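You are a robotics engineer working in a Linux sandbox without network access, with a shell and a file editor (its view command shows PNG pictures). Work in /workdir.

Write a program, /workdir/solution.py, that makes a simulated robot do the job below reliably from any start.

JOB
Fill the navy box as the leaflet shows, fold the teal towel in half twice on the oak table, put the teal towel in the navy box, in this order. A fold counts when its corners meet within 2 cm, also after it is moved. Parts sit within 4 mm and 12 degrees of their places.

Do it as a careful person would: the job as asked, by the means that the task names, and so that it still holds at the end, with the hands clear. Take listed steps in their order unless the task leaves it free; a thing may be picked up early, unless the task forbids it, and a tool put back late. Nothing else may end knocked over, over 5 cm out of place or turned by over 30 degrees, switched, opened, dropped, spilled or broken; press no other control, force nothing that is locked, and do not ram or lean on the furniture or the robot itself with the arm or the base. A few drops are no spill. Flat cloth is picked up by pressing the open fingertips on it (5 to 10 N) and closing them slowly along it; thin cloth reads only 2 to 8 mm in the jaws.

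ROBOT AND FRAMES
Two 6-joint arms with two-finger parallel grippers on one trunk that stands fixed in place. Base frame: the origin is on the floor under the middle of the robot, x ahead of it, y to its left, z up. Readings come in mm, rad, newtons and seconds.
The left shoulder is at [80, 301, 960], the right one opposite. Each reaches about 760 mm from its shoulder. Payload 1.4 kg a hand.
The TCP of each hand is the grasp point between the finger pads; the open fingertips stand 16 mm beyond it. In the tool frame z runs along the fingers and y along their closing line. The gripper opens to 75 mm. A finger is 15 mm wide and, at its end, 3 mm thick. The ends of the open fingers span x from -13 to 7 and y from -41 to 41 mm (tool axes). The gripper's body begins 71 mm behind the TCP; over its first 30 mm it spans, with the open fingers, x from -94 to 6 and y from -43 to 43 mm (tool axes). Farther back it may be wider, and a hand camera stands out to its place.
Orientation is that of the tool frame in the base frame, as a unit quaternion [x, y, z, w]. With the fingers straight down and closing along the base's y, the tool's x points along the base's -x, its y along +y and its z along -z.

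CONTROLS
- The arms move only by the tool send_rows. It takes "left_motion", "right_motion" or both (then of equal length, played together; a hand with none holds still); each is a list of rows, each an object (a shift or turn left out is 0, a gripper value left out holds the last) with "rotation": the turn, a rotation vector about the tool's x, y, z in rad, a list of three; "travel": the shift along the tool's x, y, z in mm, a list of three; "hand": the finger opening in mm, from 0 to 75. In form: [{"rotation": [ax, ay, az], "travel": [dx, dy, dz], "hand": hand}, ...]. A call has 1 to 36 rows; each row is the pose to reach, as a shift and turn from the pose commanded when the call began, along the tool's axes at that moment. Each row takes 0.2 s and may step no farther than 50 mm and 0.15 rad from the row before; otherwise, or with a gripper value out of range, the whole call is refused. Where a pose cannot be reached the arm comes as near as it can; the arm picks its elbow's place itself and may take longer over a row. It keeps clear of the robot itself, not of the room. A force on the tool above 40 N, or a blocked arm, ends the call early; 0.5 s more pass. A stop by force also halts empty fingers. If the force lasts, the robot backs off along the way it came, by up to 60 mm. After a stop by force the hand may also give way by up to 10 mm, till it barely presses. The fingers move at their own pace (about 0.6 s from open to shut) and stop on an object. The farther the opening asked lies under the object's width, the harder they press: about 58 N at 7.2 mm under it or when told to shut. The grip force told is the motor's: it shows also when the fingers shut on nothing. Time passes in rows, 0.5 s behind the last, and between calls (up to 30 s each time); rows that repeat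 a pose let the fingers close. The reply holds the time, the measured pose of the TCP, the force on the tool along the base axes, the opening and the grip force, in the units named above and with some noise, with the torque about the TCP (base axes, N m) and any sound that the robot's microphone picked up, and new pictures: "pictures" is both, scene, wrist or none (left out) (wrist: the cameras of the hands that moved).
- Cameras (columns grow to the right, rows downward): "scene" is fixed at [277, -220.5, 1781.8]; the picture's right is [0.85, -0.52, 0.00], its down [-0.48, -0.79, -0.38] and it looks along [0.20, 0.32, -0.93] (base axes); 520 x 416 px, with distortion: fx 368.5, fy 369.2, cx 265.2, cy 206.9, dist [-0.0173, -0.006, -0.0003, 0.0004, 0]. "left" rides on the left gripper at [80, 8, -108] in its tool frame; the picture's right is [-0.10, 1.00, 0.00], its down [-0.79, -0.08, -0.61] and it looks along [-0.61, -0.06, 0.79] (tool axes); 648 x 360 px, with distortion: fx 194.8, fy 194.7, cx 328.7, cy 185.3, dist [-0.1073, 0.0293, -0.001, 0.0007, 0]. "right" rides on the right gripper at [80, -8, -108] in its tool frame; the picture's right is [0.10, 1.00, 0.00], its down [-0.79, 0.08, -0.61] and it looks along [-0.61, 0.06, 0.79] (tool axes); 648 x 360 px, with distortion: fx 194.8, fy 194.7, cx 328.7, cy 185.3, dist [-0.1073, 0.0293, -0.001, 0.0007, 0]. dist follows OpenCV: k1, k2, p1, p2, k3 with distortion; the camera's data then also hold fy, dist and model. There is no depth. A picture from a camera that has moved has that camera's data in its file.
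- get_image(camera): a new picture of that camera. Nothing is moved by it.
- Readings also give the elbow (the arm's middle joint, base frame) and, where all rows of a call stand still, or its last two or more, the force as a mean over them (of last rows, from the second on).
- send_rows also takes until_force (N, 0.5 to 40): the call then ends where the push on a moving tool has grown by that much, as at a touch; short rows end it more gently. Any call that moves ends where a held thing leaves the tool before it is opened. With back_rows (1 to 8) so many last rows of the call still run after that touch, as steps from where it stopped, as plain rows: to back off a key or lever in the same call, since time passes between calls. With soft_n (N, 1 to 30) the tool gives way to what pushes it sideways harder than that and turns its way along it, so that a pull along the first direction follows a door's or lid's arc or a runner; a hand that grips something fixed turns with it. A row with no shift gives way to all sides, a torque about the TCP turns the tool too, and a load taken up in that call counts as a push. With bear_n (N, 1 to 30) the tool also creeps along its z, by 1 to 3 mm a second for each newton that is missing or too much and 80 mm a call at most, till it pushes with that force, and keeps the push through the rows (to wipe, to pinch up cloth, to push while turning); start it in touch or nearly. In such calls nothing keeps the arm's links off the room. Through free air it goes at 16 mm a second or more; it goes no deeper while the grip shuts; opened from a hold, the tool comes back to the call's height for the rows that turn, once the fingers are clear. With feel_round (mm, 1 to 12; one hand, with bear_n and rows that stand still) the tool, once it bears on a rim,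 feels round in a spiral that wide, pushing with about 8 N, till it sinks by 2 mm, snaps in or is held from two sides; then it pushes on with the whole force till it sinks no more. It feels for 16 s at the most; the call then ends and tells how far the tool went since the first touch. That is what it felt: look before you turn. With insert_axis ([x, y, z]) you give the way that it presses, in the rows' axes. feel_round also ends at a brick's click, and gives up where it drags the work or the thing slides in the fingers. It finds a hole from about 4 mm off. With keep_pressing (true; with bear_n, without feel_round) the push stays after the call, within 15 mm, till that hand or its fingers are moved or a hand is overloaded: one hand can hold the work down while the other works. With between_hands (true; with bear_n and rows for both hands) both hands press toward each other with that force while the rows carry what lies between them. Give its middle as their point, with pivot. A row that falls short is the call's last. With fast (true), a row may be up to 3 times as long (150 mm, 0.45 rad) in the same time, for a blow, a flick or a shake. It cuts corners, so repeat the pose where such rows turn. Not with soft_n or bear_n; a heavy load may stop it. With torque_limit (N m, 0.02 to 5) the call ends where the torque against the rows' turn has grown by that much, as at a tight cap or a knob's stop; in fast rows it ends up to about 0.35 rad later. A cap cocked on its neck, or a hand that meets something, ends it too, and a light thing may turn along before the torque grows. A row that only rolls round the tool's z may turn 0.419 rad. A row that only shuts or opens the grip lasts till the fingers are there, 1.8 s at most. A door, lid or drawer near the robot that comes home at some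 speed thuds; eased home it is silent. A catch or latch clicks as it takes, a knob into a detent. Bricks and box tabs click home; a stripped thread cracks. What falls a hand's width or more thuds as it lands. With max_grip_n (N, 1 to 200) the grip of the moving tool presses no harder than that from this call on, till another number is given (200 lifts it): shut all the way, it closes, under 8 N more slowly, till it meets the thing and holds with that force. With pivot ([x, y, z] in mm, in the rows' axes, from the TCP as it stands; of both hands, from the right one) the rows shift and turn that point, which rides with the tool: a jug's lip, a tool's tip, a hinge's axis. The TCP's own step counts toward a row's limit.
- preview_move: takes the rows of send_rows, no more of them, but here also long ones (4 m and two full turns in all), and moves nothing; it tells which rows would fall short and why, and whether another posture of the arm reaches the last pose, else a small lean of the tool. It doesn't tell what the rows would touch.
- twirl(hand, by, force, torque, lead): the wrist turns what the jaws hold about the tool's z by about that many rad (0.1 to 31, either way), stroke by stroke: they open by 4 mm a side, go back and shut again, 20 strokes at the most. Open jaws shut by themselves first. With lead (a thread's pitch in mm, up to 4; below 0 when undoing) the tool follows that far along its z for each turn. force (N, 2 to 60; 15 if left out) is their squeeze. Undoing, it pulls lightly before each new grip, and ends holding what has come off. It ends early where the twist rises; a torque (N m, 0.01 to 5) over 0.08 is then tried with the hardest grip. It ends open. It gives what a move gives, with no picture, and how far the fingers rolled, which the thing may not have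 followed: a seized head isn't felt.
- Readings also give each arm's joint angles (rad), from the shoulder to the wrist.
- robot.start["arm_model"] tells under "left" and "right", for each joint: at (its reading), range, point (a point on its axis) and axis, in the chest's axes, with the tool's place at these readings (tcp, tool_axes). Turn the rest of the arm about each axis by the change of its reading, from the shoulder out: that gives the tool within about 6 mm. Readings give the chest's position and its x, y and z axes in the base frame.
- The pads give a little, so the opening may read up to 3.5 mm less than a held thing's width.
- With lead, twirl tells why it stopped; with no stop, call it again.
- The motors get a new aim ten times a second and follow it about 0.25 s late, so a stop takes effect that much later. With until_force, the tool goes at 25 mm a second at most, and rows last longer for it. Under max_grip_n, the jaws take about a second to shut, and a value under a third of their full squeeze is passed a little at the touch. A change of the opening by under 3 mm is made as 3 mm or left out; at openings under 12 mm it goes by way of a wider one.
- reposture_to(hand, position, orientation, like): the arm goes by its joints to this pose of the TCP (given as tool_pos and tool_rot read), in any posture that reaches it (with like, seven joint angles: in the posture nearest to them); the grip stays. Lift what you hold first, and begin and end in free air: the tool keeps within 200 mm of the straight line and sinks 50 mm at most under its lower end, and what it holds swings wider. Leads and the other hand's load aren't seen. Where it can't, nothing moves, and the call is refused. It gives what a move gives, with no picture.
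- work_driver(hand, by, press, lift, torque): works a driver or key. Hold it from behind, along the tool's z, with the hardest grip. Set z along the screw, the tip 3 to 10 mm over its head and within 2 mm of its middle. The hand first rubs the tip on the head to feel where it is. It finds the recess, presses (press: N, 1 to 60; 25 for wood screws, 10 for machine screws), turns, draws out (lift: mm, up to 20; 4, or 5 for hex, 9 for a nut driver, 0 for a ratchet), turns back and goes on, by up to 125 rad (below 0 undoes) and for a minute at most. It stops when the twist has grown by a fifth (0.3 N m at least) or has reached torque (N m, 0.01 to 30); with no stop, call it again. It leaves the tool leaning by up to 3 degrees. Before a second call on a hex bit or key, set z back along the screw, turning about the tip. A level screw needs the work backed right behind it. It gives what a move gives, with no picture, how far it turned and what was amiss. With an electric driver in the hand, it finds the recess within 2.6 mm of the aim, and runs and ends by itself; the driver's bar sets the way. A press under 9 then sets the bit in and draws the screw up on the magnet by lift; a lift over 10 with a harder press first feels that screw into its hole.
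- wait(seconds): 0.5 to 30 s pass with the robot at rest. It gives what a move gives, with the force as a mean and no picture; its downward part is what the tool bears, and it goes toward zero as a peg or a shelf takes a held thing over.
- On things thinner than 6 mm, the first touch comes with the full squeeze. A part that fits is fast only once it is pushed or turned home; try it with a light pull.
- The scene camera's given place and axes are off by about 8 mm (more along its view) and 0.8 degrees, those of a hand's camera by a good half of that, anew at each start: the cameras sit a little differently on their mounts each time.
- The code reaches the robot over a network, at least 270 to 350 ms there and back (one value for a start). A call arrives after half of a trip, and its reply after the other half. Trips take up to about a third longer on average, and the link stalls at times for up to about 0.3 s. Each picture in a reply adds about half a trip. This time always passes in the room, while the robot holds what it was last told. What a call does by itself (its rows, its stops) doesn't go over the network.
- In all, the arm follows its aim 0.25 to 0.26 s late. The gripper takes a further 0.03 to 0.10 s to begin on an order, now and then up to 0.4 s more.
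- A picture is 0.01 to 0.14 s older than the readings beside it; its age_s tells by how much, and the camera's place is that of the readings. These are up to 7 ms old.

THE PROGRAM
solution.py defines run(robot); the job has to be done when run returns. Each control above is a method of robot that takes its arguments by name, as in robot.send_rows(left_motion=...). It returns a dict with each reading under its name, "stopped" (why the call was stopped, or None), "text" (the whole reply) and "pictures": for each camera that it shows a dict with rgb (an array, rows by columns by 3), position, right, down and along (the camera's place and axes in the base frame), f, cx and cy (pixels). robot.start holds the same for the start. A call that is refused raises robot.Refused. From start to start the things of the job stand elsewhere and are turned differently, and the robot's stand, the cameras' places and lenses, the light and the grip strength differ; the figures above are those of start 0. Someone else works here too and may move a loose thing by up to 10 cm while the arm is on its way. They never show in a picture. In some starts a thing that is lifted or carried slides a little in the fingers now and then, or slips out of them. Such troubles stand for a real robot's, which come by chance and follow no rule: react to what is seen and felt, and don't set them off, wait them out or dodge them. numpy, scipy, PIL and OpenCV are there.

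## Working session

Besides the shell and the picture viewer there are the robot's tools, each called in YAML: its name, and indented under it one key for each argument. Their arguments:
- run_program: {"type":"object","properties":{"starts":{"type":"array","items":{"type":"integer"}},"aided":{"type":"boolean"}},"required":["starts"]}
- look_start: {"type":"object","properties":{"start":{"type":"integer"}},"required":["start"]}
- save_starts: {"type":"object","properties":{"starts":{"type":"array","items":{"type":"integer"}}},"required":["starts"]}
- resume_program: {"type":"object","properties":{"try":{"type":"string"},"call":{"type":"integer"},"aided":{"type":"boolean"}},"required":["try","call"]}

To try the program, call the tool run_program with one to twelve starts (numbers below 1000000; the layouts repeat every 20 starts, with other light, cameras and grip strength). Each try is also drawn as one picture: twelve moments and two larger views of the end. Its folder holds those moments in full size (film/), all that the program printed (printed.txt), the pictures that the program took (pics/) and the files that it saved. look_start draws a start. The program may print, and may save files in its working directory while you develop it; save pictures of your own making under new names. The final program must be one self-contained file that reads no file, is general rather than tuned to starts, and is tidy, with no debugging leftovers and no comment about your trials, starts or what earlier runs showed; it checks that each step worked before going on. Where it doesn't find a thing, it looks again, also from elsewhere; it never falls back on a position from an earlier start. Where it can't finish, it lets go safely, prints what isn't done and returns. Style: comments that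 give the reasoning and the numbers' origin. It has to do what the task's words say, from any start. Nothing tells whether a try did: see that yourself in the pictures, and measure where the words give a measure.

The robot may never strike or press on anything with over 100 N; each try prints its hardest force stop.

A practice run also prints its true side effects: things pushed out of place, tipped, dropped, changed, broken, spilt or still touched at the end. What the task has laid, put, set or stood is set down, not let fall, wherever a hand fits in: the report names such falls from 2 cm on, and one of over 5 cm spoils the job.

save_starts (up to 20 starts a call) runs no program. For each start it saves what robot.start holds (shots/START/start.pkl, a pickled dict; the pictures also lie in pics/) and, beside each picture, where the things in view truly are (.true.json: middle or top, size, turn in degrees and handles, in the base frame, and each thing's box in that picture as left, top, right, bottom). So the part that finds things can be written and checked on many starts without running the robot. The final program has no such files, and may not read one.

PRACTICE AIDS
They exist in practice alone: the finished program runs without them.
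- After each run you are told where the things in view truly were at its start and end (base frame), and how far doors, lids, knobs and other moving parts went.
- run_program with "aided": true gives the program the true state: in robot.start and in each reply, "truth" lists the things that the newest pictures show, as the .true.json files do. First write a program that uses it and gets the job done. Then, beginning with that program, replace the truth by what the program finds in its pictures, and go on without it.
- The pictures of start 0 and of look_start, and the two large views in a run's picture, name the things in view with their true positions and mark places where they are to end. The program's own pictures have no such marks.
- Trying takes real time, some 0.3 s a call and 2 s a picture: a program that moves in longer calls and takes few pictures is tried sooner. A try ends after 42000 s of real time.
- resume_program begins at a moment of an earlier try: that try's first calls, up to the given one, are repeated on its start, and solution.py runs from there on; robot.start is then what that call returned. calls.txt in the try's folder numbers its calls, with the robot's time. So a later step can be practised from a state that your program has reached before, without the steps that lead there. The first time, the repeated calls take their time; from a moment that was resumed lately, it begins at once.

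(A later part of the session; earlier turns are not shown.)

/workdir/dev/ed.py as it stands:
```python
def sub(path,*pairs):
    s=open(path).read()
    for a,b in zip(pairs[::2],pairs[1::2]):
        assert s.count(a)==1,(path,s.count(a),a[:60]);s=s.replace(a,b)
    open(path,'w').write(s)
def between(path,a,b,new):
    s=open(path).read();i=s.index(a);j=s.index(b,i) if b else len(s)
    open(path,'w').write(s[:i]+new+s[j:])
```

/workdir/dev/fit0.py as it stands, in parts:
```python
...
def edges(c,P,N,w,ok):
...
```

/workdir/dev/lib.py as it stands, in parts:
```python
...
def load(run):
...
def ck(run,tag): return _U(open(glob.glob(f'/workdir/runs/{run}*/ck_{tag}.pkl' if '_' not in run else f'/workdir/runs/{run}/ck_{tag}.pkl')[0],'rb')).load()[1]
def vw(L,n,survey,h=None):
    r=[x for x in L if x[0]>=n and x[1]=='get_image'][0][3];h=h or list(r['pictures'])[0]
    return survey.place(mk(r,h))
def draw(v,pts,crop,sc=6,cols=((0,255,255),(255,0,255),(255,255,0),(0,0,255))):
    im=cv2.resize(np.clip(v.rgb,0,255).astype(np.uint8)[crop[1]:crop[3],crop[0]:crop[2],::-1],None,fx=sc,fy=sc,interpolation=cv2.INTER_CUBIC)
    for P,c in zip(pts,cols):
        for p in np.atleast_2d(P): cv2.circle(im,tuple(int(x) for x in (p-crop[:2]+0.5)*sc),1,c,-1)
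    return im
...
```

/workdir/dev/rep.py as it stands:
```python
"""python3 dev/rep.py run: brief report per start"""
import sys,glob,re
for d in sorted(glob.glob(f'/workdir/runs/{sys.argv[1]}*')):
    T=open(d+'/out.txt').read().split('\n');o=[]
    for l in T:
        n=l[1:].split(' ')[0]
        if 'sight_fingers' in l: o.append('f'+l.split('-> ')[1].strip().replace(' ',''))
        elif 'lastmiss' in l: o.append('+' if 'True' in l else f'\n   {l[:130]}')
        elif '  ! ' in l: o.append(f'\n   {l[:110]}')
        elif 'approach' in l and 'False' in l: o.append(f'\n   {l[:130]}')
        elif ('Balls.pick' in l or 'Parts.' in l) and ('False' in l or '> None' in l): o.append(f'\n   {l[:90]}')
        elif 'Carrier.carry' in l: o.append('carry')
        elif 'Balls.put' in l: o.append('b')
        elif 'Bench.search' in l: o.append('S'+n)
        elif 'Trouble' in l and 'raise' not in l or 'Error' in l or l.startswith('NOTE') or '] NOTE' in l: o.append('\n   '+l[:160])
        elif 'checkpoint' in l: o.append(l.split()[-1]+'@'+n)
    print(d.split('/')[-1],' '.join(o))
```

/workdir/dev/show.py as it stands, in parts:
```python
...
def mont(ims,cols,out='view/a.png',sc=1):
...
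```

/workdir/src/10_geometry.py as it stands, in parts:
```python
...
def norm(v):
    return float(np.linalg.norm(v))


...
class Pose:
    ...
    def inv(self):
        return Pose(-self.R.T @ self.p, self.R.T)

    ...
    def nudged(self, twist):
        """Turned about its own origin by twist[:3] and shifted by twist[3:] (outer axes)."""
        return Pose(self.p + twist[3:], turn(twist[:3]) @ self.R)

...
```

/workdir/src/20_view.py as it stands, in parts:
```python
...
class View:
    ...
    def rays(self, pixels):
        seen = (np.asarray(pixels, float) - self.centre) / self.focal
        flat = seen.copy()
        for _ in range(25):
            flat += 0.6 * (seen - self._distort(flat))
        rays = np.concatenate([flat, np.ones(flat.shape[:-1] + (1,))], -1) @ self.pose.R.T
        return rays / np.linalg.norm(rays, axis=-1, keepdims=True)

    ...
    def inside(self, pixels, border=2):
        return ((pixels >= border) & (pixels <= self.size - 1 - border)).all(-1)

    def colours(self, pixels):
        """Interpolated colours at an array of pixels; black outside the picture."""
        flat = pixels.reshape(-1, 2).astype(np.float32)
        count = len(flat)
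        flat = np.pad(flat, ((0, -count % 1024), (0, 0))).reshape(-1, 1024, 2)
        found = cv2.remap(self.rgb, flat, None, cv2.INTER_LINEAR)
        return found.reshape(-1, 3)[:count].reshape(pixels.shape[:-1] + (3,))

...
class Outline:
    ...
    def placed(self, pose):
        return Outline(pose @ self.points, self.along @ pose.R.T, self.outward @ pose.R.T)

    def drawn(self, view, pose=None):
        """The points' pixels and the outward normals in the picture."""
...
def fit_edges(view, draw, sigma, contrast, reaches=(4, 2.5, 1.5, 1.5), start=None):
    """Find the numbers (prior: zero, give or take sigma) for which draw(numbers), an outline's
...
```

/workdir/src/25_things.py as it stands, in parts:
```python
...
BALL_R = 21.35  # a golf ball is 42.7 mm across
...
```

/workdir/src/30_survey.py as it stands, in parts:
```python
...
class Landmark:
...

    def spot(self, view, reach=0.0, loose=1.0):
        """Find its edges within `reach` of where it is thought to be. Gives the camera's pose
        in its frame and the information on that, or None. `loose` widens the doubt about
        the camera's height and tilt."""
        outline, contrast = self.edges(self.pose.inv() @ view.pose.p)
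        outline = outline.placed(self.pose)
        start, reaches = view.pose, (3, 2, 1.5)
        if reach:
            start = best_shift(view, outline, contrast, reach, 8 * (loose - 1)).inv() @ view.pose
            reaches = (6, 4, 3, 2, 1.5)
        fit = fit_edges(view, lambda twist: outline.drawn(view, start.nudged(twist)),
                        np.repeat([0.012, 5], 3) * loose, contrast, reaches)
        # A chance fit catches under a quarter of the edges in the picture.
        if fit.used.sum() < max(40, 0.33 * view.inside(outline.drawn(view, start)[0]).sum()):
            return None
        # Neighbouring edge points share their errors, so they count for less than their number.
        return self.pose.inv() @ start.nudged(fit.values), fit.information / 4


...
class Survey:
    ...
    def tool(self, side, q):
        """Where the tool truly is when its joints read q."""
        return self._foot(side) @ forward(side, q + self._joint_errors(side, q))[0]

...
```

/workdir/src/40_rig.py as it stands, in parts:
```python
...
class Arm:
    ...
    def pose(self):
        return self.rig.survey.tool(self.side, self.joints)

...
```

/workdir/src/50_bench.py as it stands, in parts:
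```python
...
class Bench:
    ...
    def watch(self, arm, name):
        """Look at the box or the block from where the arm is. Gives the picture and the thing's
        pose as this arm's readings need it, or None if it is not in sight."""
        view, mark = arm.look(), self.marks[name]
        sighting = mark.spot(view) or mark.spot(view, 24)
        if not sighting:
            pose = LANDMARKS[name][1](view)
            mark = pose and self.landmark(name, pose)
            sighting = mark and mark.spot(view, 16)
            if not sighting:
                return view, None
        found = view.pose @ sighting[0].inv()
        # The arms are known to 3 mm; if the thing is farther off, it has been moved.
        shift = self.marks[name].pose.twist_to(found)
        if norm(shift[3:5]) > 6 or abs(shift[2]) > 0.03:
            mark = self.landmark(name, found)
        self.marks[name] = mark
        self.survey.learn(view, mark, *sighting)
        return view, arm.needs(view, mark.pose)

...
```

run_program:
  starts: [1,17]
  aided: true

```text
start 1: the program ran to its end; ended at 469 s after 230 calls; force stops 0; side effects: giftset marker is still touched; picture: runs/029_start1/film.png
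truly, at the start (base frame, mm): white gift ball middle [305.0, 432.0, 761.0], turned 110.0 degrees; yellow gift ball middle [629.0, 479.0, 761.0], turned 8.0 degrees; pink gift ball middle [480.0, 465.0, 773.0], turned -180.0 degrees; orange golf tee middle [369.0, 395.0, 781.0], turned -90.0 degrees; orange golf tee middle [404.0, 396.0, 781.0], turned -90.0 degrees; orange golf tee middle [440.0, 396.0, 781.0], turned -90.0 degrees; orange golf tee middle [476.0, 396.0, 781.0], turned -90.0 degrees; silver pitch repairer middle [524.0, 395.0, 782.0], turned -90.0 degrees; red ball marker middle [574.0, 395.0, 766.0], turned -90.0 degrees; teal towel middle [525.0, 139.0, 743.0], its own corners [[379.0, 335.0, 743.0], [383.0, -45.0, 743.0], [662.0, -53.0, 743.0], [658.0, 328.0, 745.0]], 100% lying open; oak table top [640.0, 100.0, 740.0], turned -90.0 degrees; navy box top [561.0, -235.0, 746.0], turned -90.0 degrees; navy box middle [500.0, -235.0, 757.0], turned -90.0 degrees; wooden stock block middle [475.0, 432.0, 751.0], turned -90.0 degrees
truly, at the end (base frame, mm): white gift ball middle [427.0, -160.0, 777.0], turned -95.0 degrees; yellow gift ball middle [427.0, -235.0, 777.0], turned -141.0 degrees; pink gift ball middle [427.0, -310.0, 777.0], turned 51.0 degrees; orange golf tee middle [369.0, -131.0, 781.0], turned -111.0 degrees; orange golf tee middle [369.0, -162.0, 781.0], turned -115.0 degrees; orange golf tee middle [368.0, -193.0, 781.0], turned -114.0 degrees; orange golf tee middle [368.0, -225.0, 781.0], turned -116.0 degrees; silver pitch repairer middle [367.0, -268.0, 782.0], turned -90.0 degrees; red ball marker middle [205.0, -530.0, 938.0], turned 124.0 degrees; teal towel middle [525.0, 139.0, 743.0], its own corners [[379.0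, 335.0, 743.0], [383.0, -45.0, 743.0], [662.0, -53.0, 743.0], [658.0, 328.0, 745.0]], 100% lying open; oak table top [640.0, 100.0, 740.0], turned -90.0 degrees; navy box top [561.0, -235.0, 746.0], turned -90.0 degrees; navy box middle [500.0, -235.0, 757.0], turned -90.0 degrees
rief(a),'->',_brief(r),extra(self,a,r) if extra else '');return r
  File "solution.py", line 1552, in insert
    view, here = bench.visit(arm, "box", above, 0, TABLE_Z + 100 + part.length)
                 ~~~~~~~~~~~^^^^^^^^^^^^^^^^^^^^^^^^^^^^^^^^^^^^^^^^^^^^^^^^^^^
  File "solution.py", line 1217, in visit
    raise Trouble(f"lost sight of the {name}")
<run_path>.Trouble: lost sight of the box

start 17: the program ran to its end; ended at 496 s after 245 calls; force stops 0; side effects: giftset marker is still touched; picture: runs/029_start17/film.png
truly, at the start (base frame, mm): white gift ball middle [365.0, 292.0, 761.0], turned -100.0 degrees; yellow gift ball middle [588.0, 487.0, 761.0], turned 61.0 degrees; pink gift ball middle [456.0, 528.0, 761.0], turned -142.0 degrees; orange golf tee middle [443.0, 314.0, 781.0], turned -85.0 degrees; orange golf tee middle [478.0, 318.0, 781.0], turned -85.0 degrees; orange golf tee middle [513.0, 321.0, 781.0], turned -85.0 degrees; orange golf tee middle [549.0, 324.0, 781.0], turned -85.0 degrees; silver pitch repairer middle [597.0, 327.0, 782.0], turned -85.0 degrees; red ball marker middle [647.0, 332.0, 766.0], turned -85.0 degrees; teal towel middle [576.0, 66.0, 743.0], its own corners [[437.0, 267.0, 743.0], [429.0, -113.0, 743.0], [706.0, -129.0, 743.0], [714.0, 251.0, 745.0]], 100% lying open; oak table top [690.0, 50.0, 740.0], turned -90.0 degrees; navy box top [611.0, -285.0, 746.0], turned -90.0 degrees; navy box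 middle [550.0, -285.0, 757.0], turned -90.0 degrees; wooden stock block middle [545.0, 360.0, 751.0], turned -85.0 degrees
truly, at the end (base frame, mm): white gift ball middle [477.0, -210.0, 777.0], turned -94.0 degrees; yellow gift ball middle [477.0, -285.0, 777.0], turned 41.0 degrees; pink gift ball middle [477.0, -360.0, 777.0], turned 172.0 degrees; orange golf tee middle [418.0, -181.0, 781.0], turned -142.0 degrees; orange golf tee middle [419.0, -214.0, 781.0], turned -168.0 degrees; orange golf tee middle [419.0, -243.0, 781.0], turned -137.0 degrees; orange golf tee middle [419.0, -274.0, 781.0], turned -142.0 degrees; silver pitch repairer middle [417.0, -317.0, 782.0], turned -90.0 degrees; red ball marker middle [205.0, -528.0, 938.0], turned 123.0 degrees; teal towel middle [576.0, 66.0, 743.0], its own corners [[437.0, 267.0, 743.0], [429.0, -113.0, 743.0], [706.0, -129.0, 743.0], [714.0, 251.0, 745.0]], 100% lying open; oak table top [690.0, 50.0, 740.0], turned -90.0 degrees; navy box top [611.0, -285.0, 746.0], turned -90.0 degrees; navy box middle [550.0, -285.0, 757.0], turned -90.0 degrees
rief(a),'->',_brief(r),extra(self,a,r) if extra else '');return r
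  File "solution.py", line 1552, in insert
    view, here = bench.visit(arm, "box", above, 0, TABLE_Z + 100 + part.length)
                 ~~~~~~~~~~~^^^^^^^^^^^^^^^^^^^^^^^^^^^^^^^^^^^^^^^^^^^^^^^^^^^
  File "solution.py", line 1217, in visit
    raise Trouble(f"lost sight of the {name}")
<run_path>.Trouble: lost sight of the box
```

```bash
cd /workdir && python3 dev/rep.py 029
```

```text
029_start1 S2 f([3.9,-4.1,-3.2]) f([3.9,-4.1,-3.3]) f([4.7,4.9,-7.3]) f([4.7,4.7,-7.5]) S30 look@30 b carry block@68 b b b b b balls@138 + + + 
   [188 364]    lastmiss None tip [8.1, -2.4, 68.8] False at [-1.1, -0.1, -0.3] F [0.  0.  5.9] + + S218 S222 S226 S230 
   <run_path>.Trouble: lost sight of the box
029_start17 S2 f([2.1,1.1,-6.0]) f([2.1,1.2,-5.9]) f([-3.2,-2.5,5.6]) f([-3.3,-2.5,5.9]) S30 look@30 carry block@56 b b b b b b balls@140 + 
   [164 321]    lastmiss None tip [-5.1, -3.5, 67.8] False at [-0.8, -0.6, -0.1] F [1.8 0.1 5.6] + 
   [184 354]    lastmiss None tip [12.3, 1.1, 68.9] False at [-1.5, 0.4, -0.4] F [-1.  -0.1  5.3] + 
   [199 384]    lastmiss None tip [15.6, -0.2, 66.5] False at [-0.5, 0.6, -1.8] F [-0.4  0.7  5.6] + 
   [215 415]    lastmiss None tip [31.0, 0.0, 63.5] False at [-2.5, 0.5, -0.5] F [-1.1 -0.4  5.8] 
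   [217 420]    lastmiss [-2.6, -0.6, -0.9] tip [30.7, 0.0, 62.6] False at [-0.4, -0.0, 0.1] F [ 0.2 -0.6  5.6] + S233 S237 S241 S245 
   <run_path>.Trouble: lost sight of the box
```

```bash
cd /workdir && cat > dev/x.py <<'E'
from lib import *
ims=[]
for run,n in(('029_start1',215),('029_start17',230)):
  L=load(run);b,c=ck(run,'balls');S=b.survey;m=b.marks['box']
  v=vw(L,n,S);o,con=m.edges(m.pose.inv()@v.pose.p);o=o.placed(m.pose)
  fit=fit_edges(v,lambda t:o.drawn(v,v.pose.nudged(t)),np.repeat([.012,5],3),con,(3,2,1.5));px=o.drawn(v,v.pose.nudged(fit.values))[0]
  print(fit.used.sum(),v.inside(px).sum(),fit.values,np.degrees(v.tool.R[:2,2]))
  ims.append(draw(v,[px[fit.used],px[~fit.used]],np.array([150,20,470,220]),2))
mont(ims,2)
E
python3 dev/x.py
```

```text
53 233 [-0.   -0.   -0.   -0.04  0.09  0.26] [-0.4   0.18]
55 233 [-0.   -0.    0.    0.6   1.92  0.71] [-0.3  0.2]
```

View /workdir/view/a.png

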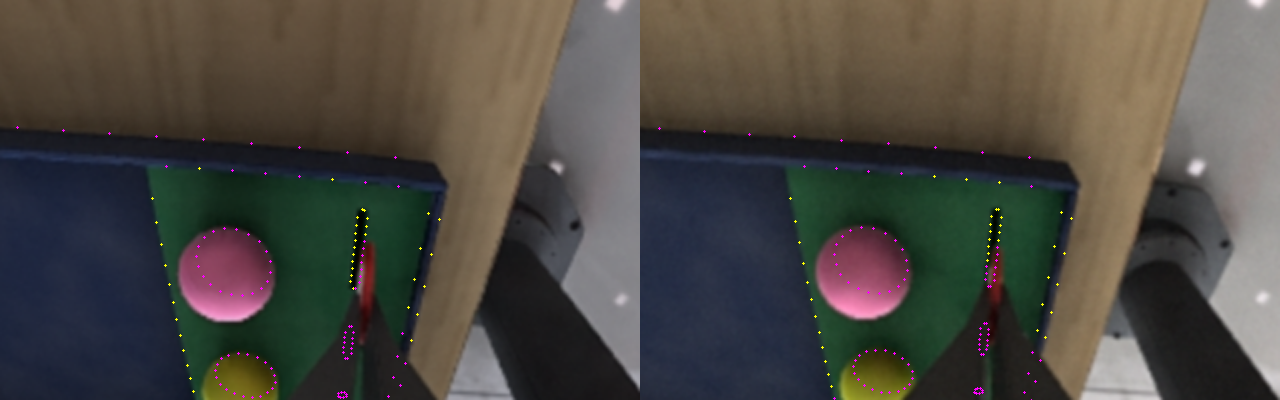

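```bash
cd /workdir && cat > dev/x.py <<'E'
from ed import *
sub('src/30_survey.py','def spot(self, view, reach=0.0, loose=1.0):','def spot(self, view, reach=0.0, loose=1.0, balls=()):',
'''        the camera's height and tilt."""''','''        the camera's height and tilt; `balls` hide the cups that they lie in."""''',
'''        # A chance fit catches under a quarter of the edges in the picture.
        if fit.used.sum() < max(40, 0.33 * view.inside(outline.drawn(view, start)[0]).sum()):
''','''        shown = view.inside(outline.drawn(view, start)[0]) & ~view.behind_hand(outline.points)
        for ball in balls:
            shown &= np.linalg.norm(outline.points - ball, axis=1) > BALL_R + 6
        # A chance fit catches under a quarter of the edges that show.
        if fit.used.sum() < max(36, 0.36 * shown.sum()):
''')
sub('src/20_view.py','''    def colours(self, pixels):''','''    def behind_hand(self, points):
        """Which points the camera's own gripper hides, judged where their rays pass its front."""
        if self.tool is None:
            return np.zeros(points.shape[:-1], bool)
        eye, local = self.tool.inv() @ self.pose.p, self.tool.inv() @ points
        share = (eye[0] - 6) / np.maximum(eye[0] - local[..., 0], 1e-3)
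        _, y, z = np.moveaxis(eye + (local - eye) * share[..., None], -1, 0)
        beside = np.abs(y) - self.opening / 2
        finger = (z < 19) & (beside > -3 - (16 - z) * 0.12) & (beside < 6 + (16 - z) * 0.45)
        return (share < 1) & (finger | (z < -45) & (np.abs(y) < 75))

    def colours(self, pixels):''')
sub('src/50_bench.py','''        sighting = mark.spot(view) or mark.spot(view, 24)
''','''        balls = self.balls.values()
        sighting = mark.spot(view, balls=balls) or mark.spot(view, 24, balls=balls)
''','mark.spot(view, 16)\n','mark.spot(view, 16, balls=balls)\n')
E
python3 dev/x.py; cat > dev/x.py <<'E'
from lib import *
ims=[]
for run,n in(('029_start1',215),('029_start17',135)):
  L=load(run);b,c=ck(run,'balls');S=b.survey;m=b.marks['box']
  v=vw(L,n,S);print(m.spot(v,balls=b.balls.values()) is not None)
  px=np.mgrid[0:648:8,0:360:8].reshape(2,-1).T*1.;P=v.pose.p+v.rays(px)*300
  ims.append(draw(v,[px[v.behind_hand(P)]],np.array([150,100,500,360]),1))
for run,n in(('020_start3',None),):
  pass
mont(ims,2)
E
python3 dev/x.py; ls runs/020_start3/pics | tr '\n' ' '; ls runs/019_start3/pics | tr '\n' ' '; cut -c1-200 runs/019_start3/out.txt
```

```text
True
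True
092_scene.json 092_scene.png 095_left.json 095_left.png 097_left.json 097_left.png 100_left.json 100_left.png 102_scene.json 102_scene.png 104_right.json 104_right.png 114_right.json 114_right.png 116_right.json 116_right.png 117_scene.json 117_scene.png 119_right.json 119_right.png 120_scene.json 120_scene.png 122_right.json 122_right.png 123_scene.json 123_scene.png 125_right.json 125_right.png 126_scene.json 126_scene.png 128_right.json 128_right.png 129_scene.json 129_scene.png 131_right.json 131_right.png 133_right.json 133_right.png 135_scene.json 135_scene.png 070_scene.json 070_scene.png 072_scene.json 072_scene.png 080_left.json 080_left.png 083_left.json 083_left.png 084_scene.json 084_scene.png 086_left.json 086_left.png 087_scene.json 087_scene.png 089_left.json 089_left.png 090_scene.json 090_scene.png 092_left.json 092_left.png 093_scene.json 093_scene.png 095_left.json 095_left.png 097_left.json 097_left.png 099_left.json 099_left.png 102_scene.json 102_scene.png [54 101]    towel  [[372, 244, 749], [351, -117, 749], [346, -124, 743], [375, 256, 743]] 0.53 762.0
[54 101] W 365.25512467391144
[60 111] F 8.4 zi 747.3 zo 741.3 stops 0 w 8.6 F 8.4
[64 115]    towel (np.float64(97.37829478818169), np.float64(109.57371437340616), 14) [[383, 190, 862], [350, -109, 749], [345, -115, 743], [395, 191, 853]] 0.41 877.0
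[64 115]  p [425.95 146.98 869.61] aim-read [ 0.71 -0.49  0.12  1.84  1.7   2.98] F [ 0.   0.8 -1.2] T [-0.12, -0.05, -0.06] w 7.8 41.9
[67 119]    towel (np.float64(245.44028437855738), np.float64(121.2320854028323), 12) [[369, 43, 876], [350, -109, 749], [345, -115, 743], [382, 45, 865]] 0.28 891.0
[67 119]  p [414.06   0.33 886.27] aim-read [ 0.76 -0.33  0.14  2.97  0.16 -1.79] F [-1.7  1.1 -0.4] T [-0.15, 0.03, -0.02] w 7.8 41.7
[70 123]    towel (np.float64(331.25512467391144), 30, 12) [[357, -50, 786], [350, -109, 749], [345, -115, 743], [368, -46, 771]] 0.25 799.0
[70 123]  p [409.78 -85.65 795.8 ] aim-read [ 0.56 -0.26  0.09  1.06  0.55 -2.53] F [-2.2  2.8  1.2] T [-0.08, 0.0, -0.02] w 7.4 41.5
[70 123] checkpoint f2held
[73 126]    towel (np.float64(331.25512467391144), 16, 12) [[356, -60, 789], [350, -109, 749], [345, -115, 743], [372, -50, 772]] 0.25 793.0
[73 126]  p [411.93 -89.44 786.15] aim-read [ 1.17  0.27  0.1  -1.09  4.38 -6.89] F [-2.2  2.3  0.7] T [-0.06, 0.01, -0.01] w 7.4 41.6
[75 128]    towel open [[345, -122, 785], [350, -110, 749], [346, -115, 743], [358, -114, 786]] 0.26 791.0
[77 131]    towel wipe [[343, -146, 755], [350, -117, 748], [346, -122, 743], [352, -132, 764]] 0.28 779.0
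[81 137]    towel  [[343, -146, 754], [350, -117, 748], [346, -122, 743], [352, -132, 765]] 0.28 779.0
[81 137] checkpoint f2
[81 137] real 110
```

View /workdir/view/a.png

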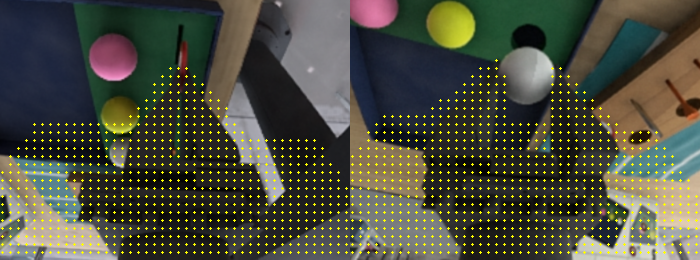

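```bash
cd /workdir && ls src dev exp && wc -l src/* && cat src/00_head.py src/10_geometry.py src/20_view.py src/25_things.py
```

```text
dev:
A.pkl
base0.py
blkposes.pkl
build.py
cam0.py
col.py
ed.py
fit0.py
fit1.py
fit2.py
fr.py
kin0.py
lag.py
leaf.py
lib.py
mont.py
pics.py
rep.py
show.py
summ.py
t_find.py
t_plan.py
t_survey.py
tips0.py
tips1.py
wrap.py
x.py

exp:
common.py
e1.py
e10.py
e11.py
e2.py
e3.py
e4.py
e5.py
e6.py
e7.py
e8.py
e9.py
p.py
r.py
trace.py

src:
00_head.py
10_geometry.py
20_view.py
25_things.py
30_survey.py
35_find.py
40_rig.py
50_bench.py
60_balls.py
65_parts.py
70_block.py
90_run.py
   13 src/00_head.py
  153 src/10_geometry.py
  243 src/20_view.py
   78 src/25_things.py
  203 src/30_survey.py
  114 src/35_find.py
  233 src/40_rig.py
  211 src/50_bench.py
  146 src/60_balls.py
  231 src/65_parts.py
  133 src/70_block.py
   22 src/90_run.py
 1780 total
"""Fill the golf gift box as its leaflet shows, fold the towel twice and lay it in the box.

Lengths are in mm and angles in rad, in the robot's base frame.
"""
import itertools
import math
from functools import partial

import cv2
import numpy as np
from scipy import ndimage
from scipy.optimize import least_squares
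from scipy.spatial.transform import Rotation


# ---------------------------------------------------------------- geometry

UP = np.array([0.0, 0.0, 1.0])


def unit(v):
    return np.asarray(v, float) / max(np.linalg.norm(v), 1e-9)


def norm(v):
    return float(np.linalg.norm(v))


def turn(vector):
    """Rotation matrix of a rotation vector."""
    return cv2.Rodrigues(np.asarray(vector, float))[0]


def turn_vector(R):
    return Rotation.from_matrix(R).as_rotvec()


def about_x(a):
    c, s = math.cos(a), math.sin(a)
    return np.array([[1, 0, 0], [0, c, -s], [0, s, c]])


def about_y(a):
    c, s = math.cos(a), math.sin(a)
    return np.array([[c, 0, s], [0, 1, 0], [-s, 0, c]])


def about_z(a):
    c, s = math.cos(a), math.sin(a)
    return np.array([[c, -s, 0], [s, c, 0], [0, 0, 1]])


def wrapped(a):
    return (a + math.pi) % (2 * math.pi) - math.pi


class Pose:
    """A place and an orientation; `@` chains poses or carries points (one to a row)."""

    def __init__(self, p=(0, 0, 0), R=None):
        self.p = np.array(p, float)
        self.R = np.eye(3) if R is None else np.array(R, float)

    def __matmul__(self, other):
        if isinstance(other, Pose):
            return Pose(self.R @ other.p + self.p, self.R @ other.R)
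        return np.asarray(other, float) @ self.R.T + self.p

    def inv(self):
        return Pose(-self.R.T @ self.p, self.R.T)

    def shifted(self, by):
        return Pose(self.p + by, self.R)

    def raised(self, by):
        return self.shifted(UP * by)

    def at_height(self, z):
        return self.raised(z - self.p[2])

    def nudged(self, twist):
        """Turned about its own origin by twist[:3] and shifted by twist[3:] (outer axes)."""
        return Pose(self.p + twist[3:], turn(twist[:3]) @ self.R)

    def twist_to(self, other):
        return np.r_[turn_vector(other.R @ self.R.T), other.p - self.p]

    def blend(self, other, share):
        return self.nudged(self.twist_to(other) * share)

    @property
    def yaw(self):
        return math.atan2(self.R[1, 0], self.R[0, 0])


FINGERS_DOWN = np.diag([-1.0, 1.0, -1.0])


def hand_axes(heading, lean=0.0):
    """Tool axes with the camera looking along `heading` and the fingers leaning that way.

    The closing line stays level, so both fingertips are equally high."""
    return about_z(heading) @ about_y(-lean) @ FINGERS_DOWN


# ---------------------------------------------------------------- kinematics

# Link lengths and joint ranges are those of robot.start["arm_model"], with the joints
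# counted as yaw, shoulder, elbow, wrist pitch, wrist yaw and roll.
SHOULDER = {"left": np.array([60.0, 300.0, 960.0]), "right": np.array([60.0, -300.0, 960.0])}
UPPER_ARM = 264.0
FOREARM = math.hypot(245.0, 60.0)
FOREARM_BEND = math.atan2(60.0, 245.0)
WRIST = 74.0
WRIST_TO_TCP = np.array([44.0, 0.0, 166.3])
JOINT_LOW = np.array([-2.55, -1.53, 0.0, -1.53, -1.53, -2.05])
JOINT_HIGH = np.array([2.55, 2.05, 3.05, 1.53, 1.53, 2.05])


def forward(side, q):
    """Tool pose at these joint angles, with a point on each joint's axis and the axis."""
    R0 = about_z(q[0])
    R1 = R0 @ about_y(q[1])
    R2 = R1 @ about_y(q[2] - math.pi / 2)
    R3 = R2 @ about_y(q[3] - math.pi / 2)
    R4 = R3 @ about_x(q[4])
    R = R4 @ about_z(q[5]) @ FINGERS_DOWN
    shoulder = SHOULDER[side] + R0[:, 0] * 20
    elbow = shoulder + R1[:, 2] * UPPER_ARM
    pitch = elbow + R2 @ [245.0, 0.0, 60.0]
    wrist = pitch - R3[:, 2] * WRIST
    points = np.array([SHOULDER[side], shoulder, elbow, pitch, wrist, wrist])
    axes = np.array([UP, R0[:, 1], R0[:, 1], R0[:, 1], R3[:, 0], R4[:, 2]])
    return Pose(wrist + R @ WRIST_TO_TCP, R), points, axes


def inverse(side, pose):
    """Joint angles for a tool pose. Out of reach, the elbow comes out bent the wrong way."""
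    wrist = pose.p - pose.R @ WRIST_TO_TCP - SHOULDER[side]
    yaw = math.atan2(wrist[1], wrist[0])
    M = about_z(-yaw) @ pose.R @ FINGERS_DOWN
    pitch = math.atan2(M[0, 2], M[2, 2])
    out = math.hypot(wrist[0], wrist[1]) + WRIST * math.sin(pitch) - 20
    up = wrist[2] + WRIST * math.cos(pitch)
    cosine = (out ** 2 + up ** 2 - UPPER_ARM ** 2 - FOREARM ** 2) / (2 * UPPER_ARM * FOREARM)
    bend = math.acos(max(cosine, -1.0)) if cosine <= 1 else -math.sqrt(2 * (cosine - 1))
    shoulder = math.atan2(out, up) - math.atan2(FOREARM * math.sin(bend),
                                                UPPER_ARM + FOREARM * math.cos(bend))
    elbow = bend + FOREARM_BEND
    return np.array([yaw, shoulder, elbow, pitch + math.pi - shoulder - elbow,
                     math.asin(np.clip(-M[1, 2], -1, 1)), math.atan2(M[1, 0], M[1, 1])])


def joints_of(side, readings):
    """The robot's seven joint readings (mirrored on the left, the third unused) as used here."""
    yaw, shoulder, _, elbow, pitch, wrist, roll = readings
    mirror = -1 if side == "left" else 1
    return np.array([mirror * yaw, shoulder, elbow, pitch, mirror * (math.pi / 2 - wrist), -mirror * roll])


def joint_slack(q):
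    """How far (rad) the tightest joint is from its end; below zero the pose is out of reach.
    The elbow is to stay 5 mm short of full stretch, and there 200 mm count as a radian."""
    bend = q[2] - FOREARM_BEND
    stretch = (UPPER_ARM + FOREARM) * bend * abs(bend) / 8
    return float(min((q - JOINT_LOW).min(), (JOINT_HIGH - q).min(), (stretch - 5) / 200))


# ---------------------------------------------------------------- pictures

class View:
    """One picture with its lens; `pose` is the best estimate of where it was taken from."""

    def __init__(self, name, picture):
        self.name = name
        self.rgb = cv2.GaussianBlur(picture["rgb"].astype(np.float32), (0, 0), 0.6)
        axes = np.array([picture["right"], picture["down"], picture["along"]], float).T
        self.told = Pose(picture["position"], Rotation.from_matrix(axes).as_matrix())
        self.pose = self.told
        self.focal = np.array([picture["f"], picture.get("fy", picture["f"])], float)
        self.centre = np.array([picture["cx"], picture["cy"]], float)
        self.lens = np.array(picture.get("dist", np.zeros(5)), float)
        self.size = np.array(self.rgb.shape[1::-1])
        # For a hand's camera: the tool's estimated pose, the arm's joints and the opening.
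        self.tool = self.joints = self.opening = None

    def _distort(self, n):
        k1, k2, p1, p2, k3 = self.lens
        x, y = n[..., 0], n[..., 1]
        r = x * x + y * y
        gain = 1 + r * (k1 + r * (k2 + r * k3))
        return np.stack([x * gain + 2 * p1 * x * y + p2 * (r + 2 * x * x),
                         y * gain + 2 * p2 * x * y + p1 * (r + 2 * y * y)], -1)

    def project(self, points, pose=None):
        """Pixels of points; those behind the camera or far off its axis land outside."""
        pose = pose or self.pose
        local = (np.asarray(points, float) - pose.p) @ pose.R
        flat = local[..., :2] / np.maximum(local[..., 2:], 1e-3)
        flat *= np.minimum(1, 2.5 / (np.linalg.norm(flat, axis=-1, keepdims=True) + 1e-9))
        return self._distort(flat) * self.focal + self.centre

    def rays(self, pixels):
        seen = (np.asarray(pixels, float) - self.centre) / self.focal
        flat = seen.copy()
        for _ in range(25):
            flat += 0.6 * (seen - self._distort(flat))
        rays = np.concatenate([flat, np.ones(flat.shape[:-1] + (1,))], -1) @ self.pose.R.T
        return rays / np.linalg.norm(rays, axis=-1, keepdims=True)

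    def on_level(self, pixels, z):
        """Where the pixels' rays meet the level plane at height z."""
        rays = self.rays(pixels)
        return self.pose.p + rays * (z - self.pose.p[2]) / np.minimum(rays[..., 2:], -1e-3)

    def inside(self, pixels, border=2):
        return ((pixels >= border) & (pixels <= self.size - 1 - border)).all(-1)

    def behind_hand(self, points):
        """Which points the camera's own gripper hides, judged where their rays pass its front."""
        if self.tool is None:
            return np.zeros(points.shape[:-1], bool)
        eye, local = self.tool.inv() @ self.pose.p, self.tool.inv() @ points
        share = (eye[0] - 6) / np.maximum(eye[0] - local[..., 0], 1e-3)
        _, y, z = np.moveaxis(eye + (local - eye) * share[..., None], -1, 0)
        beside = np.abs(y) - self.opening / 2
        finger = (z < 19) & (beside > -3 - (16 - z) * 0.12) & (beside < 6 + (16 - z) * 0.45)
        return (share < 1) & (finger | (z < -45) & (np.abs(y) < 75))

    def colours(self, pixels):
        """Interpolated colours at an array of pixels; black outside the picture."""
        flat = pixels.reshape(-1, 2).astype(np.float32)
        count = len(flat)
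        flat = np.pad(flat, ((0, -count % 1024), (0, 0))).reshape(-1, 1024, 2)
        found = cv2.remap(self.rgb, flat, None, cv2.INTER_LINEAR)
        return found.reshape(-1, 3)[:count].reshape(pixels.shape[:-1] + (3,))

    def scale(self, point):
        """Pixels to a millimetre at this point."""
        return self.focal[0] / norm(point - self.pose.p)


# Colours are told by red and blue as shares of green, which the light's brightness leaves alone.
# The bounds lie well outside the things' own shares, as a colour cast shifts these by a tenth.

def channels(rgb):
    return rgb[..., 0], rgb[..., 1], rgb[..., 2]


def hue(red, blue, darkest):
    def test(rgb):
        r, g, b = channels(rgb)
        return ((r >= red[0] * g) & (r <= red[1] * g) & (b >= blue[0] * g) & (b <= blue[1] * g)
                & (np.maximum(np.maximum(r, g), b) > darkest))
    return test


is_wood = hue((1.0, 1.6), (0.4, 0.93), 45)       # table 1.12 and 0.79, block 1.32 and 0.66
is_green = hue((0.0, 0.72), (0.3, 0.86), 22)     # 0.45 and 0.66
is_navy = hue((0.5, 1.2), (1.15, 4.0), 12)       # 0.82 and 1.46
is_teal = hue((0.0, 0.66), (0.88, 1.4), 30)      # 0.33 and 1.07
is_orange = hue((1.65, 9.0), (0.0, 0.8), 60)     # 2.1 and 0.5
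is_pale = hue((0.8, 1.12), (0.86, 1.2), 105)     # the towel's stripes
IS_BALL = {"pink": hue((1.35, 3.5), (1.02, 2.2), 70), "yellow": hue((0.75, 1.2), (0.0, 0.52), 70),
           "white": hue((0.8, 1.33), (0.87, 1.25), 80)}  # it mirrors what stands near


def is_grey(rgb):
    return rgb.max(-1) - rgb.min(-1) < 0.2 * rgb.max(-1) + 6


# A contrast rates the colours just inside and just outside a supposed edge. It gives the
# strength of the step and whether these colours can belong to that edge at all.

def hole_in_insert(inner, outer):
    step = outer[..., 1] - inner[..., 1]
    return step, is_green(outer) & (step > 0.12 * outer[..., 1])


def rim_of_box(inner, outer):
    step = outer[..., 1] - inner[..., 1]
    return step / 2, (is_wood(outer) | is_teal(outer)) & (inner[..., 2] > inner[..., 0]) & (step > 25)


def hole_in_block(inner, outer):
    step = outer[..., 0] - inner[..., 0]
    return step, is_wood(outer) & (step > 0.12 * outer[..., 0]) & (inner[..., 0] > inner[..., 2])


def rim_of(is_thing, least=14):
    def contrast(inner, outer):
        step = np.linalg.norm(outer - inner, axis=-1)
        return step / 2, is_thing(inner) & (step > least)
    return contrast


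def finger_edge(inner, outer):
    step = np.linalg.norm(outer - inner, axis=-1)
    paler = outer.max(-1) > inner.max(-1) + 12
    return step, paler & (~is_grey(outer) | is_pale(outer)) & (step > 25)


def assorted(*pieces):
    """Join pairs of an outline and its contrast into one such pair."""
    ends = np.cumsum([len(outline.points) for outline, _ in pieces])

    def contrast(inner, outer):
        ratings = [rate(inner[..., end - len(outline.points):end, :],
                        outer[..., end - len(outline.points):end, :])
                   for (outline, rate), end in zip(pieces, ends)]
        return tuple(np.concatenate(rating, -1) for rating in zip(*ratings))

    return Outline.joined([outline for outline, _ in pieces]), contrast


class Outline:
    """Points on a thing's edges, each with the edge's direction and the way outward."""

    def __init__(self, points, along, outward):
        self.points, self.along, self.outward = points, along, outward

    @classmethod
    def ring(cls, centre, radius, count, axes=np.eye(3)):
        a = (np.arange(count) + 0.5) * 2 * math.pi / count
        outward = np.c_[np.cos(a), np.sin(a), 0 * a] @ axes.T
        return cls(centre + outward * radius, np.cross(axes[:, 2], outward), outward)

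    @classmethod
    def line(cls, start, end, count, outward):
        start, end = np.array(start, float), np.array(end, float)
        share = (np.arange(count)[:, None] + 0.5) / count
        return cls(start + share * (end - start), np.tile(unit(end - start), (count, 1)),
                   np.tile(np.array(outward, float), (count, 1)))

    @classmethod
    def oblong(cls, centre, size_x, size_y, spacing):
        """A level rectangle; corners are left out, as blur rounds them."""
        sides = []
        for out, run, half, length in (((1, 0, 0), (0, 1, 0), size_x / 2, size_y),
                                       ((0, 1, 0), (1, 0, 0), size_y / 2, size_x)):
            reach = np.array(run) * max(length / 2 - 2, 1)
            for outward in (np.array(out), -np.array(out)):
                middle = centre + outward * half
                count = max(2, int(length / spacing))
                sides.append(cls.line(middle - reach, middle + reach, count, outward))
        return cls.joined(sides)

    @classmethod
    def joined(cls, parts):
        return cls(*(np.vstack([getattr(part, name) for part in parts])
                     for name in ("points", "along", "outward")))

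    def placed(self, pose):
        return Outline(pose @ self.points, self.along @ pose.R.T, self.outward @ pose.R.T)

    def drawn(self, view, pose=None):
        """The points' pixels and the outward normals in the picture."""
        pixels = view.project(self.points, pose)
        run = view.project(self.points + self.along * 0.2, pose) - pixels
        out = view.project(self.points + self.outward * 0.2, pose) - pixels
        normals = run[:, ::-1] * [1, -1] / (np.linalg.norm(run, axis=1, keepdims=True) + 1e-9)
        return pixels, normals * np.where((normals * out).sum(1) < 0, -1, 1)[:, None]


def find_edges(view, pixels, normals, reach, contrast):
    """Seek each edge within `reach` pixels along its normal: (pixels found, which count)."""
    fine = 0.25
    steps = np.arange(-reach - 1.25, reach + 1.26, fine)
    colours = view.colours(pixels + normals * steps[:, None, None])
    strength, fitting = (rating.T for rating in contrast(colours[:-10], colours[10:]))
    rows = np.arange(len(pixels))
    best = np.clip(np.where(fitting, strength, -1).argmax(1), 1, strength.shape[1] - 2)
    before, peak, after = (strength[rows, best + k] for k in (-1, 0, 1))
    shift = 0.5 * (before - after) / np.minimum(before - 2 * peak + after, -1e-6)
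    found = pixels + normals * (steps[best + 5] + np.clip(shift, -1, 1) * fine)[:, None]
    good = fitting[rows, best] & (peak >= before) & (peak >= after) & view.inside(found, 4)
    return found, good


class Fit:
    """Result of fitting numbers to edges: the numbers, their information, the edges used."""

    def __init__(self, values, information, used):
        self.values, self.information, self.used = values, information, used


EDGE_NOISE = 0.35  # px, scatter of one edge point


def fit_edges(view, draw, sigma, contrast, reaches=(4, 2.5, 1.5, 1.5), start=None):
    """Find the numbers (prior: zero, give or take sigma) for which draw(numbers), an outline's
    pixels and normals, lies on the picture's edges. Hidden stretches count as outliers."""
    sigma = np.asarray(sigma, float)
    values = np.zeros(len(sigma)) if start is None else np.array(start, float)
    for reach in reaches:
        pixels, normals = draw(values)
        found, good = find_edges(view, pixels, normals, reach, contrast)
        slopes = np.stack([((draw(values + step)[0] - pixels) * normals).sum(1) / step.max()
                           for step in np.diag(sigma * 0.01)], 1)
        gaps = ((found - pixels) * normals).sum(1)
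        change = np.zeros(len(sigma))
        for tolerance in np.geomspace(reach, 1.5 * EDGE_NOISE, 6):
            left = gaps - slopes @ change
            weights = good / (1 + (left / tolerance) ** 2) ** 2 / EDGE_NOISE ** 2
            information = slopes.T @ (slopes * weights[:, None])
            change = np.linalg.solve(information + np.diag(sigma ** -2),
                                     slopes.T @ (weights * gaps) - values / sigma ** 2)
        values = values + change
    return Fit(values, information, good & (np.abs(gaps - slopes @ change) < 2.5 * EDGE_NOISE))


# ---------------------------------------------------------------- the things of the job

# Sizes are the things' own, measured on them; where each one stands is always found anew.
TABLE_Z = 740.0
BALL_R = 21.35  # a golf ball is 42.7 mm across
CUP_R = 18.0    # the round seats for the balls, in the insert and in the block
BALL_SEATED = math.sqrt(BALL_R ** 2 - CUP_R ** 2)  # a seated ball's middle over the rim

TOWEL_SIZE = np.array([280.0, 380.0])
LAYER = 6.0  # the towel's thickness

# The box's frame: origin on the table under its middle, x from the insert to the empty bay.
BOX_SIZE = np.array([330.0, 250.0, 32.0])
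BOX_WALL = 4.1
BOX_FLOOR = 6.0
INSERT_TOP = 26.0
INSERT_END = -39.2
BAY_MIDDLE = np.array([61.0, 0.0, BOX_FLOOR])
# The leaflet: white on the left, yellow in the middle, pink on the right. Its steps are the
# balls, the tees, the pitch repairer (prongs down) and the ball marker.
BALL_CUPS = {"pink": np.array([-73.4, -75.0, INSERT_TOP]),
             "yellow": np.array([-73.4, 0.0, INSERT_TOP]),
             "white": np.array([-73.4, 75.0, INSERT_TOP])}
TEE_HOLES = [np.array([-132.3, y, INSERT_TOP]) for y in (102.9, 71.9, 40.9, 9.9)]
REPAIRER_SLOT = np.array([-132.3, -32.0, INSERT_TOP])
MARKER_SLOT = np.array([-132.3, -87.0, INSERT_TOP])
INSERT_OUTLINE = Outline.joined(
    [Outline.ring(cup, CUP_R, 20) for cup in BALL_CUPS.values()]
    + [Outline.ring(hole, 2.45, 8) for hole in TEE_HOLES]
    + [Outline.oblong(REPAIRER_SLOT, 4.3, 22.5, 4), Outline.oblong(MARKER_SLOT, 4.3, 40.5, 4),
       Outline.line((INSERT_END, -110, INSERT_TOP), (INSERT_END, 110, INSERT_TOP), 20, (-1, 0, 0))])


def box_edges(eye):
    """The box's outline and contrast as seen from `eye` (box frame). A wall shows its foot
    against the table when the eye is outside it, and hides the insert's edge from there."""
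    outer, inner = [], [INSERT_OUTLINE]
    for out in np.array([(1.0, 0, 0), (-1, 0, 0), (0, 1, 0), (0, -1, 0)]):
        half = abs(out @ BOX_SIZE) / 2
        run = np.cross(UP, out) * (BOX_SIZE / 2 - 8)
        middle = out * half + UP * (0 if eye @ out > half else BOX_SIZE[2])
        outer.append(Outline.line(middle - run, middle + run, 14, out))
        middle = out * (half - BOX_WALL) + UP * (BOX_SIZE[2] if eye @ out > half - BOX_WALL else INSERT_TOP)
        if out[0] < 0:
            inner.append(Outline.line(middle - run, middle + run, 14, -out))
        elif out[1]:
            inner.append(Outline.line(middle + [-152, 0, 0], middle + [INSERT_END - 5, 0, 0], 8, -out))
    return assorted((Outline.joined(inner), hole_in_insert), (Outline.joined(outer), rim_of_box))


# The block's frame: origin under its middle, x from the tees to the marker.
BLOCK_SIZE = np.array([250.0, 145.0, 22.0])
BLOCK_TOP = BLOCK_SIZE[2]
BLOCK_CUPS = [np.array([x, 32.7, BLOCK_TOP]) for x in (-75.0, 5.0, 85.0)]
STOCK_TEES = [np.array([x, -37.0, BLOCK_TOP]) for x in (-107.0, -71.3, -35.5, 0.3)]
STOCK_REPAIRER = np.array([48.0, -37.0, BLOCK_TOP])
STOCK_MARKER = np.array([98.5, -37.0, BLOCK_TOP])


def block_edges(eye):
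    """The block's cups and upper rim; they look alike from everywhere."""
    return assorted((Outline.joined([Outline.ring(cup, CUP_R, 28) for cup in BLOCK_CUPS]), hole_in_block),
                    (Outline.oblong(UP * BLOCK_TOP, *BLOCK_SIZE[:2], 12), rim_of(is_wood)))


# One fingertip's edge as the hand's camera sees it: tool axes, y from the finger's pad.
FINGER_EDGE = np.array([[-11.8, 0.1, 8.8], [-4.6, 0.1, 16.8], [5.1, 0.2, 16.2], [6.1, 1.6, 16.0],
                        [5.9, 2.8, 15.4], [6.1, 3.2, 12.2], [5.9, 5.9, -1.6]])
FINGERTIP = np.array([0.0, 0.0, 16.0])


def finger_outline(opening, sign):
    corners = (FINGER_EDGE + [0, opening / 2, 0]) * [1, sign, 1]
    outward = np.array([(0, -1, 0), (0, -1, 0), (1, -1, 0), (1, 1, 0), (0, 1, 0), (0, 1, 0)])
    return Outline.joined([Outline.line(*piece) for piece in zip(
        corners[:-1], corners[1:], (5, 3, 2, 2, 3, 5), outward * [1, sign, 1])])
```

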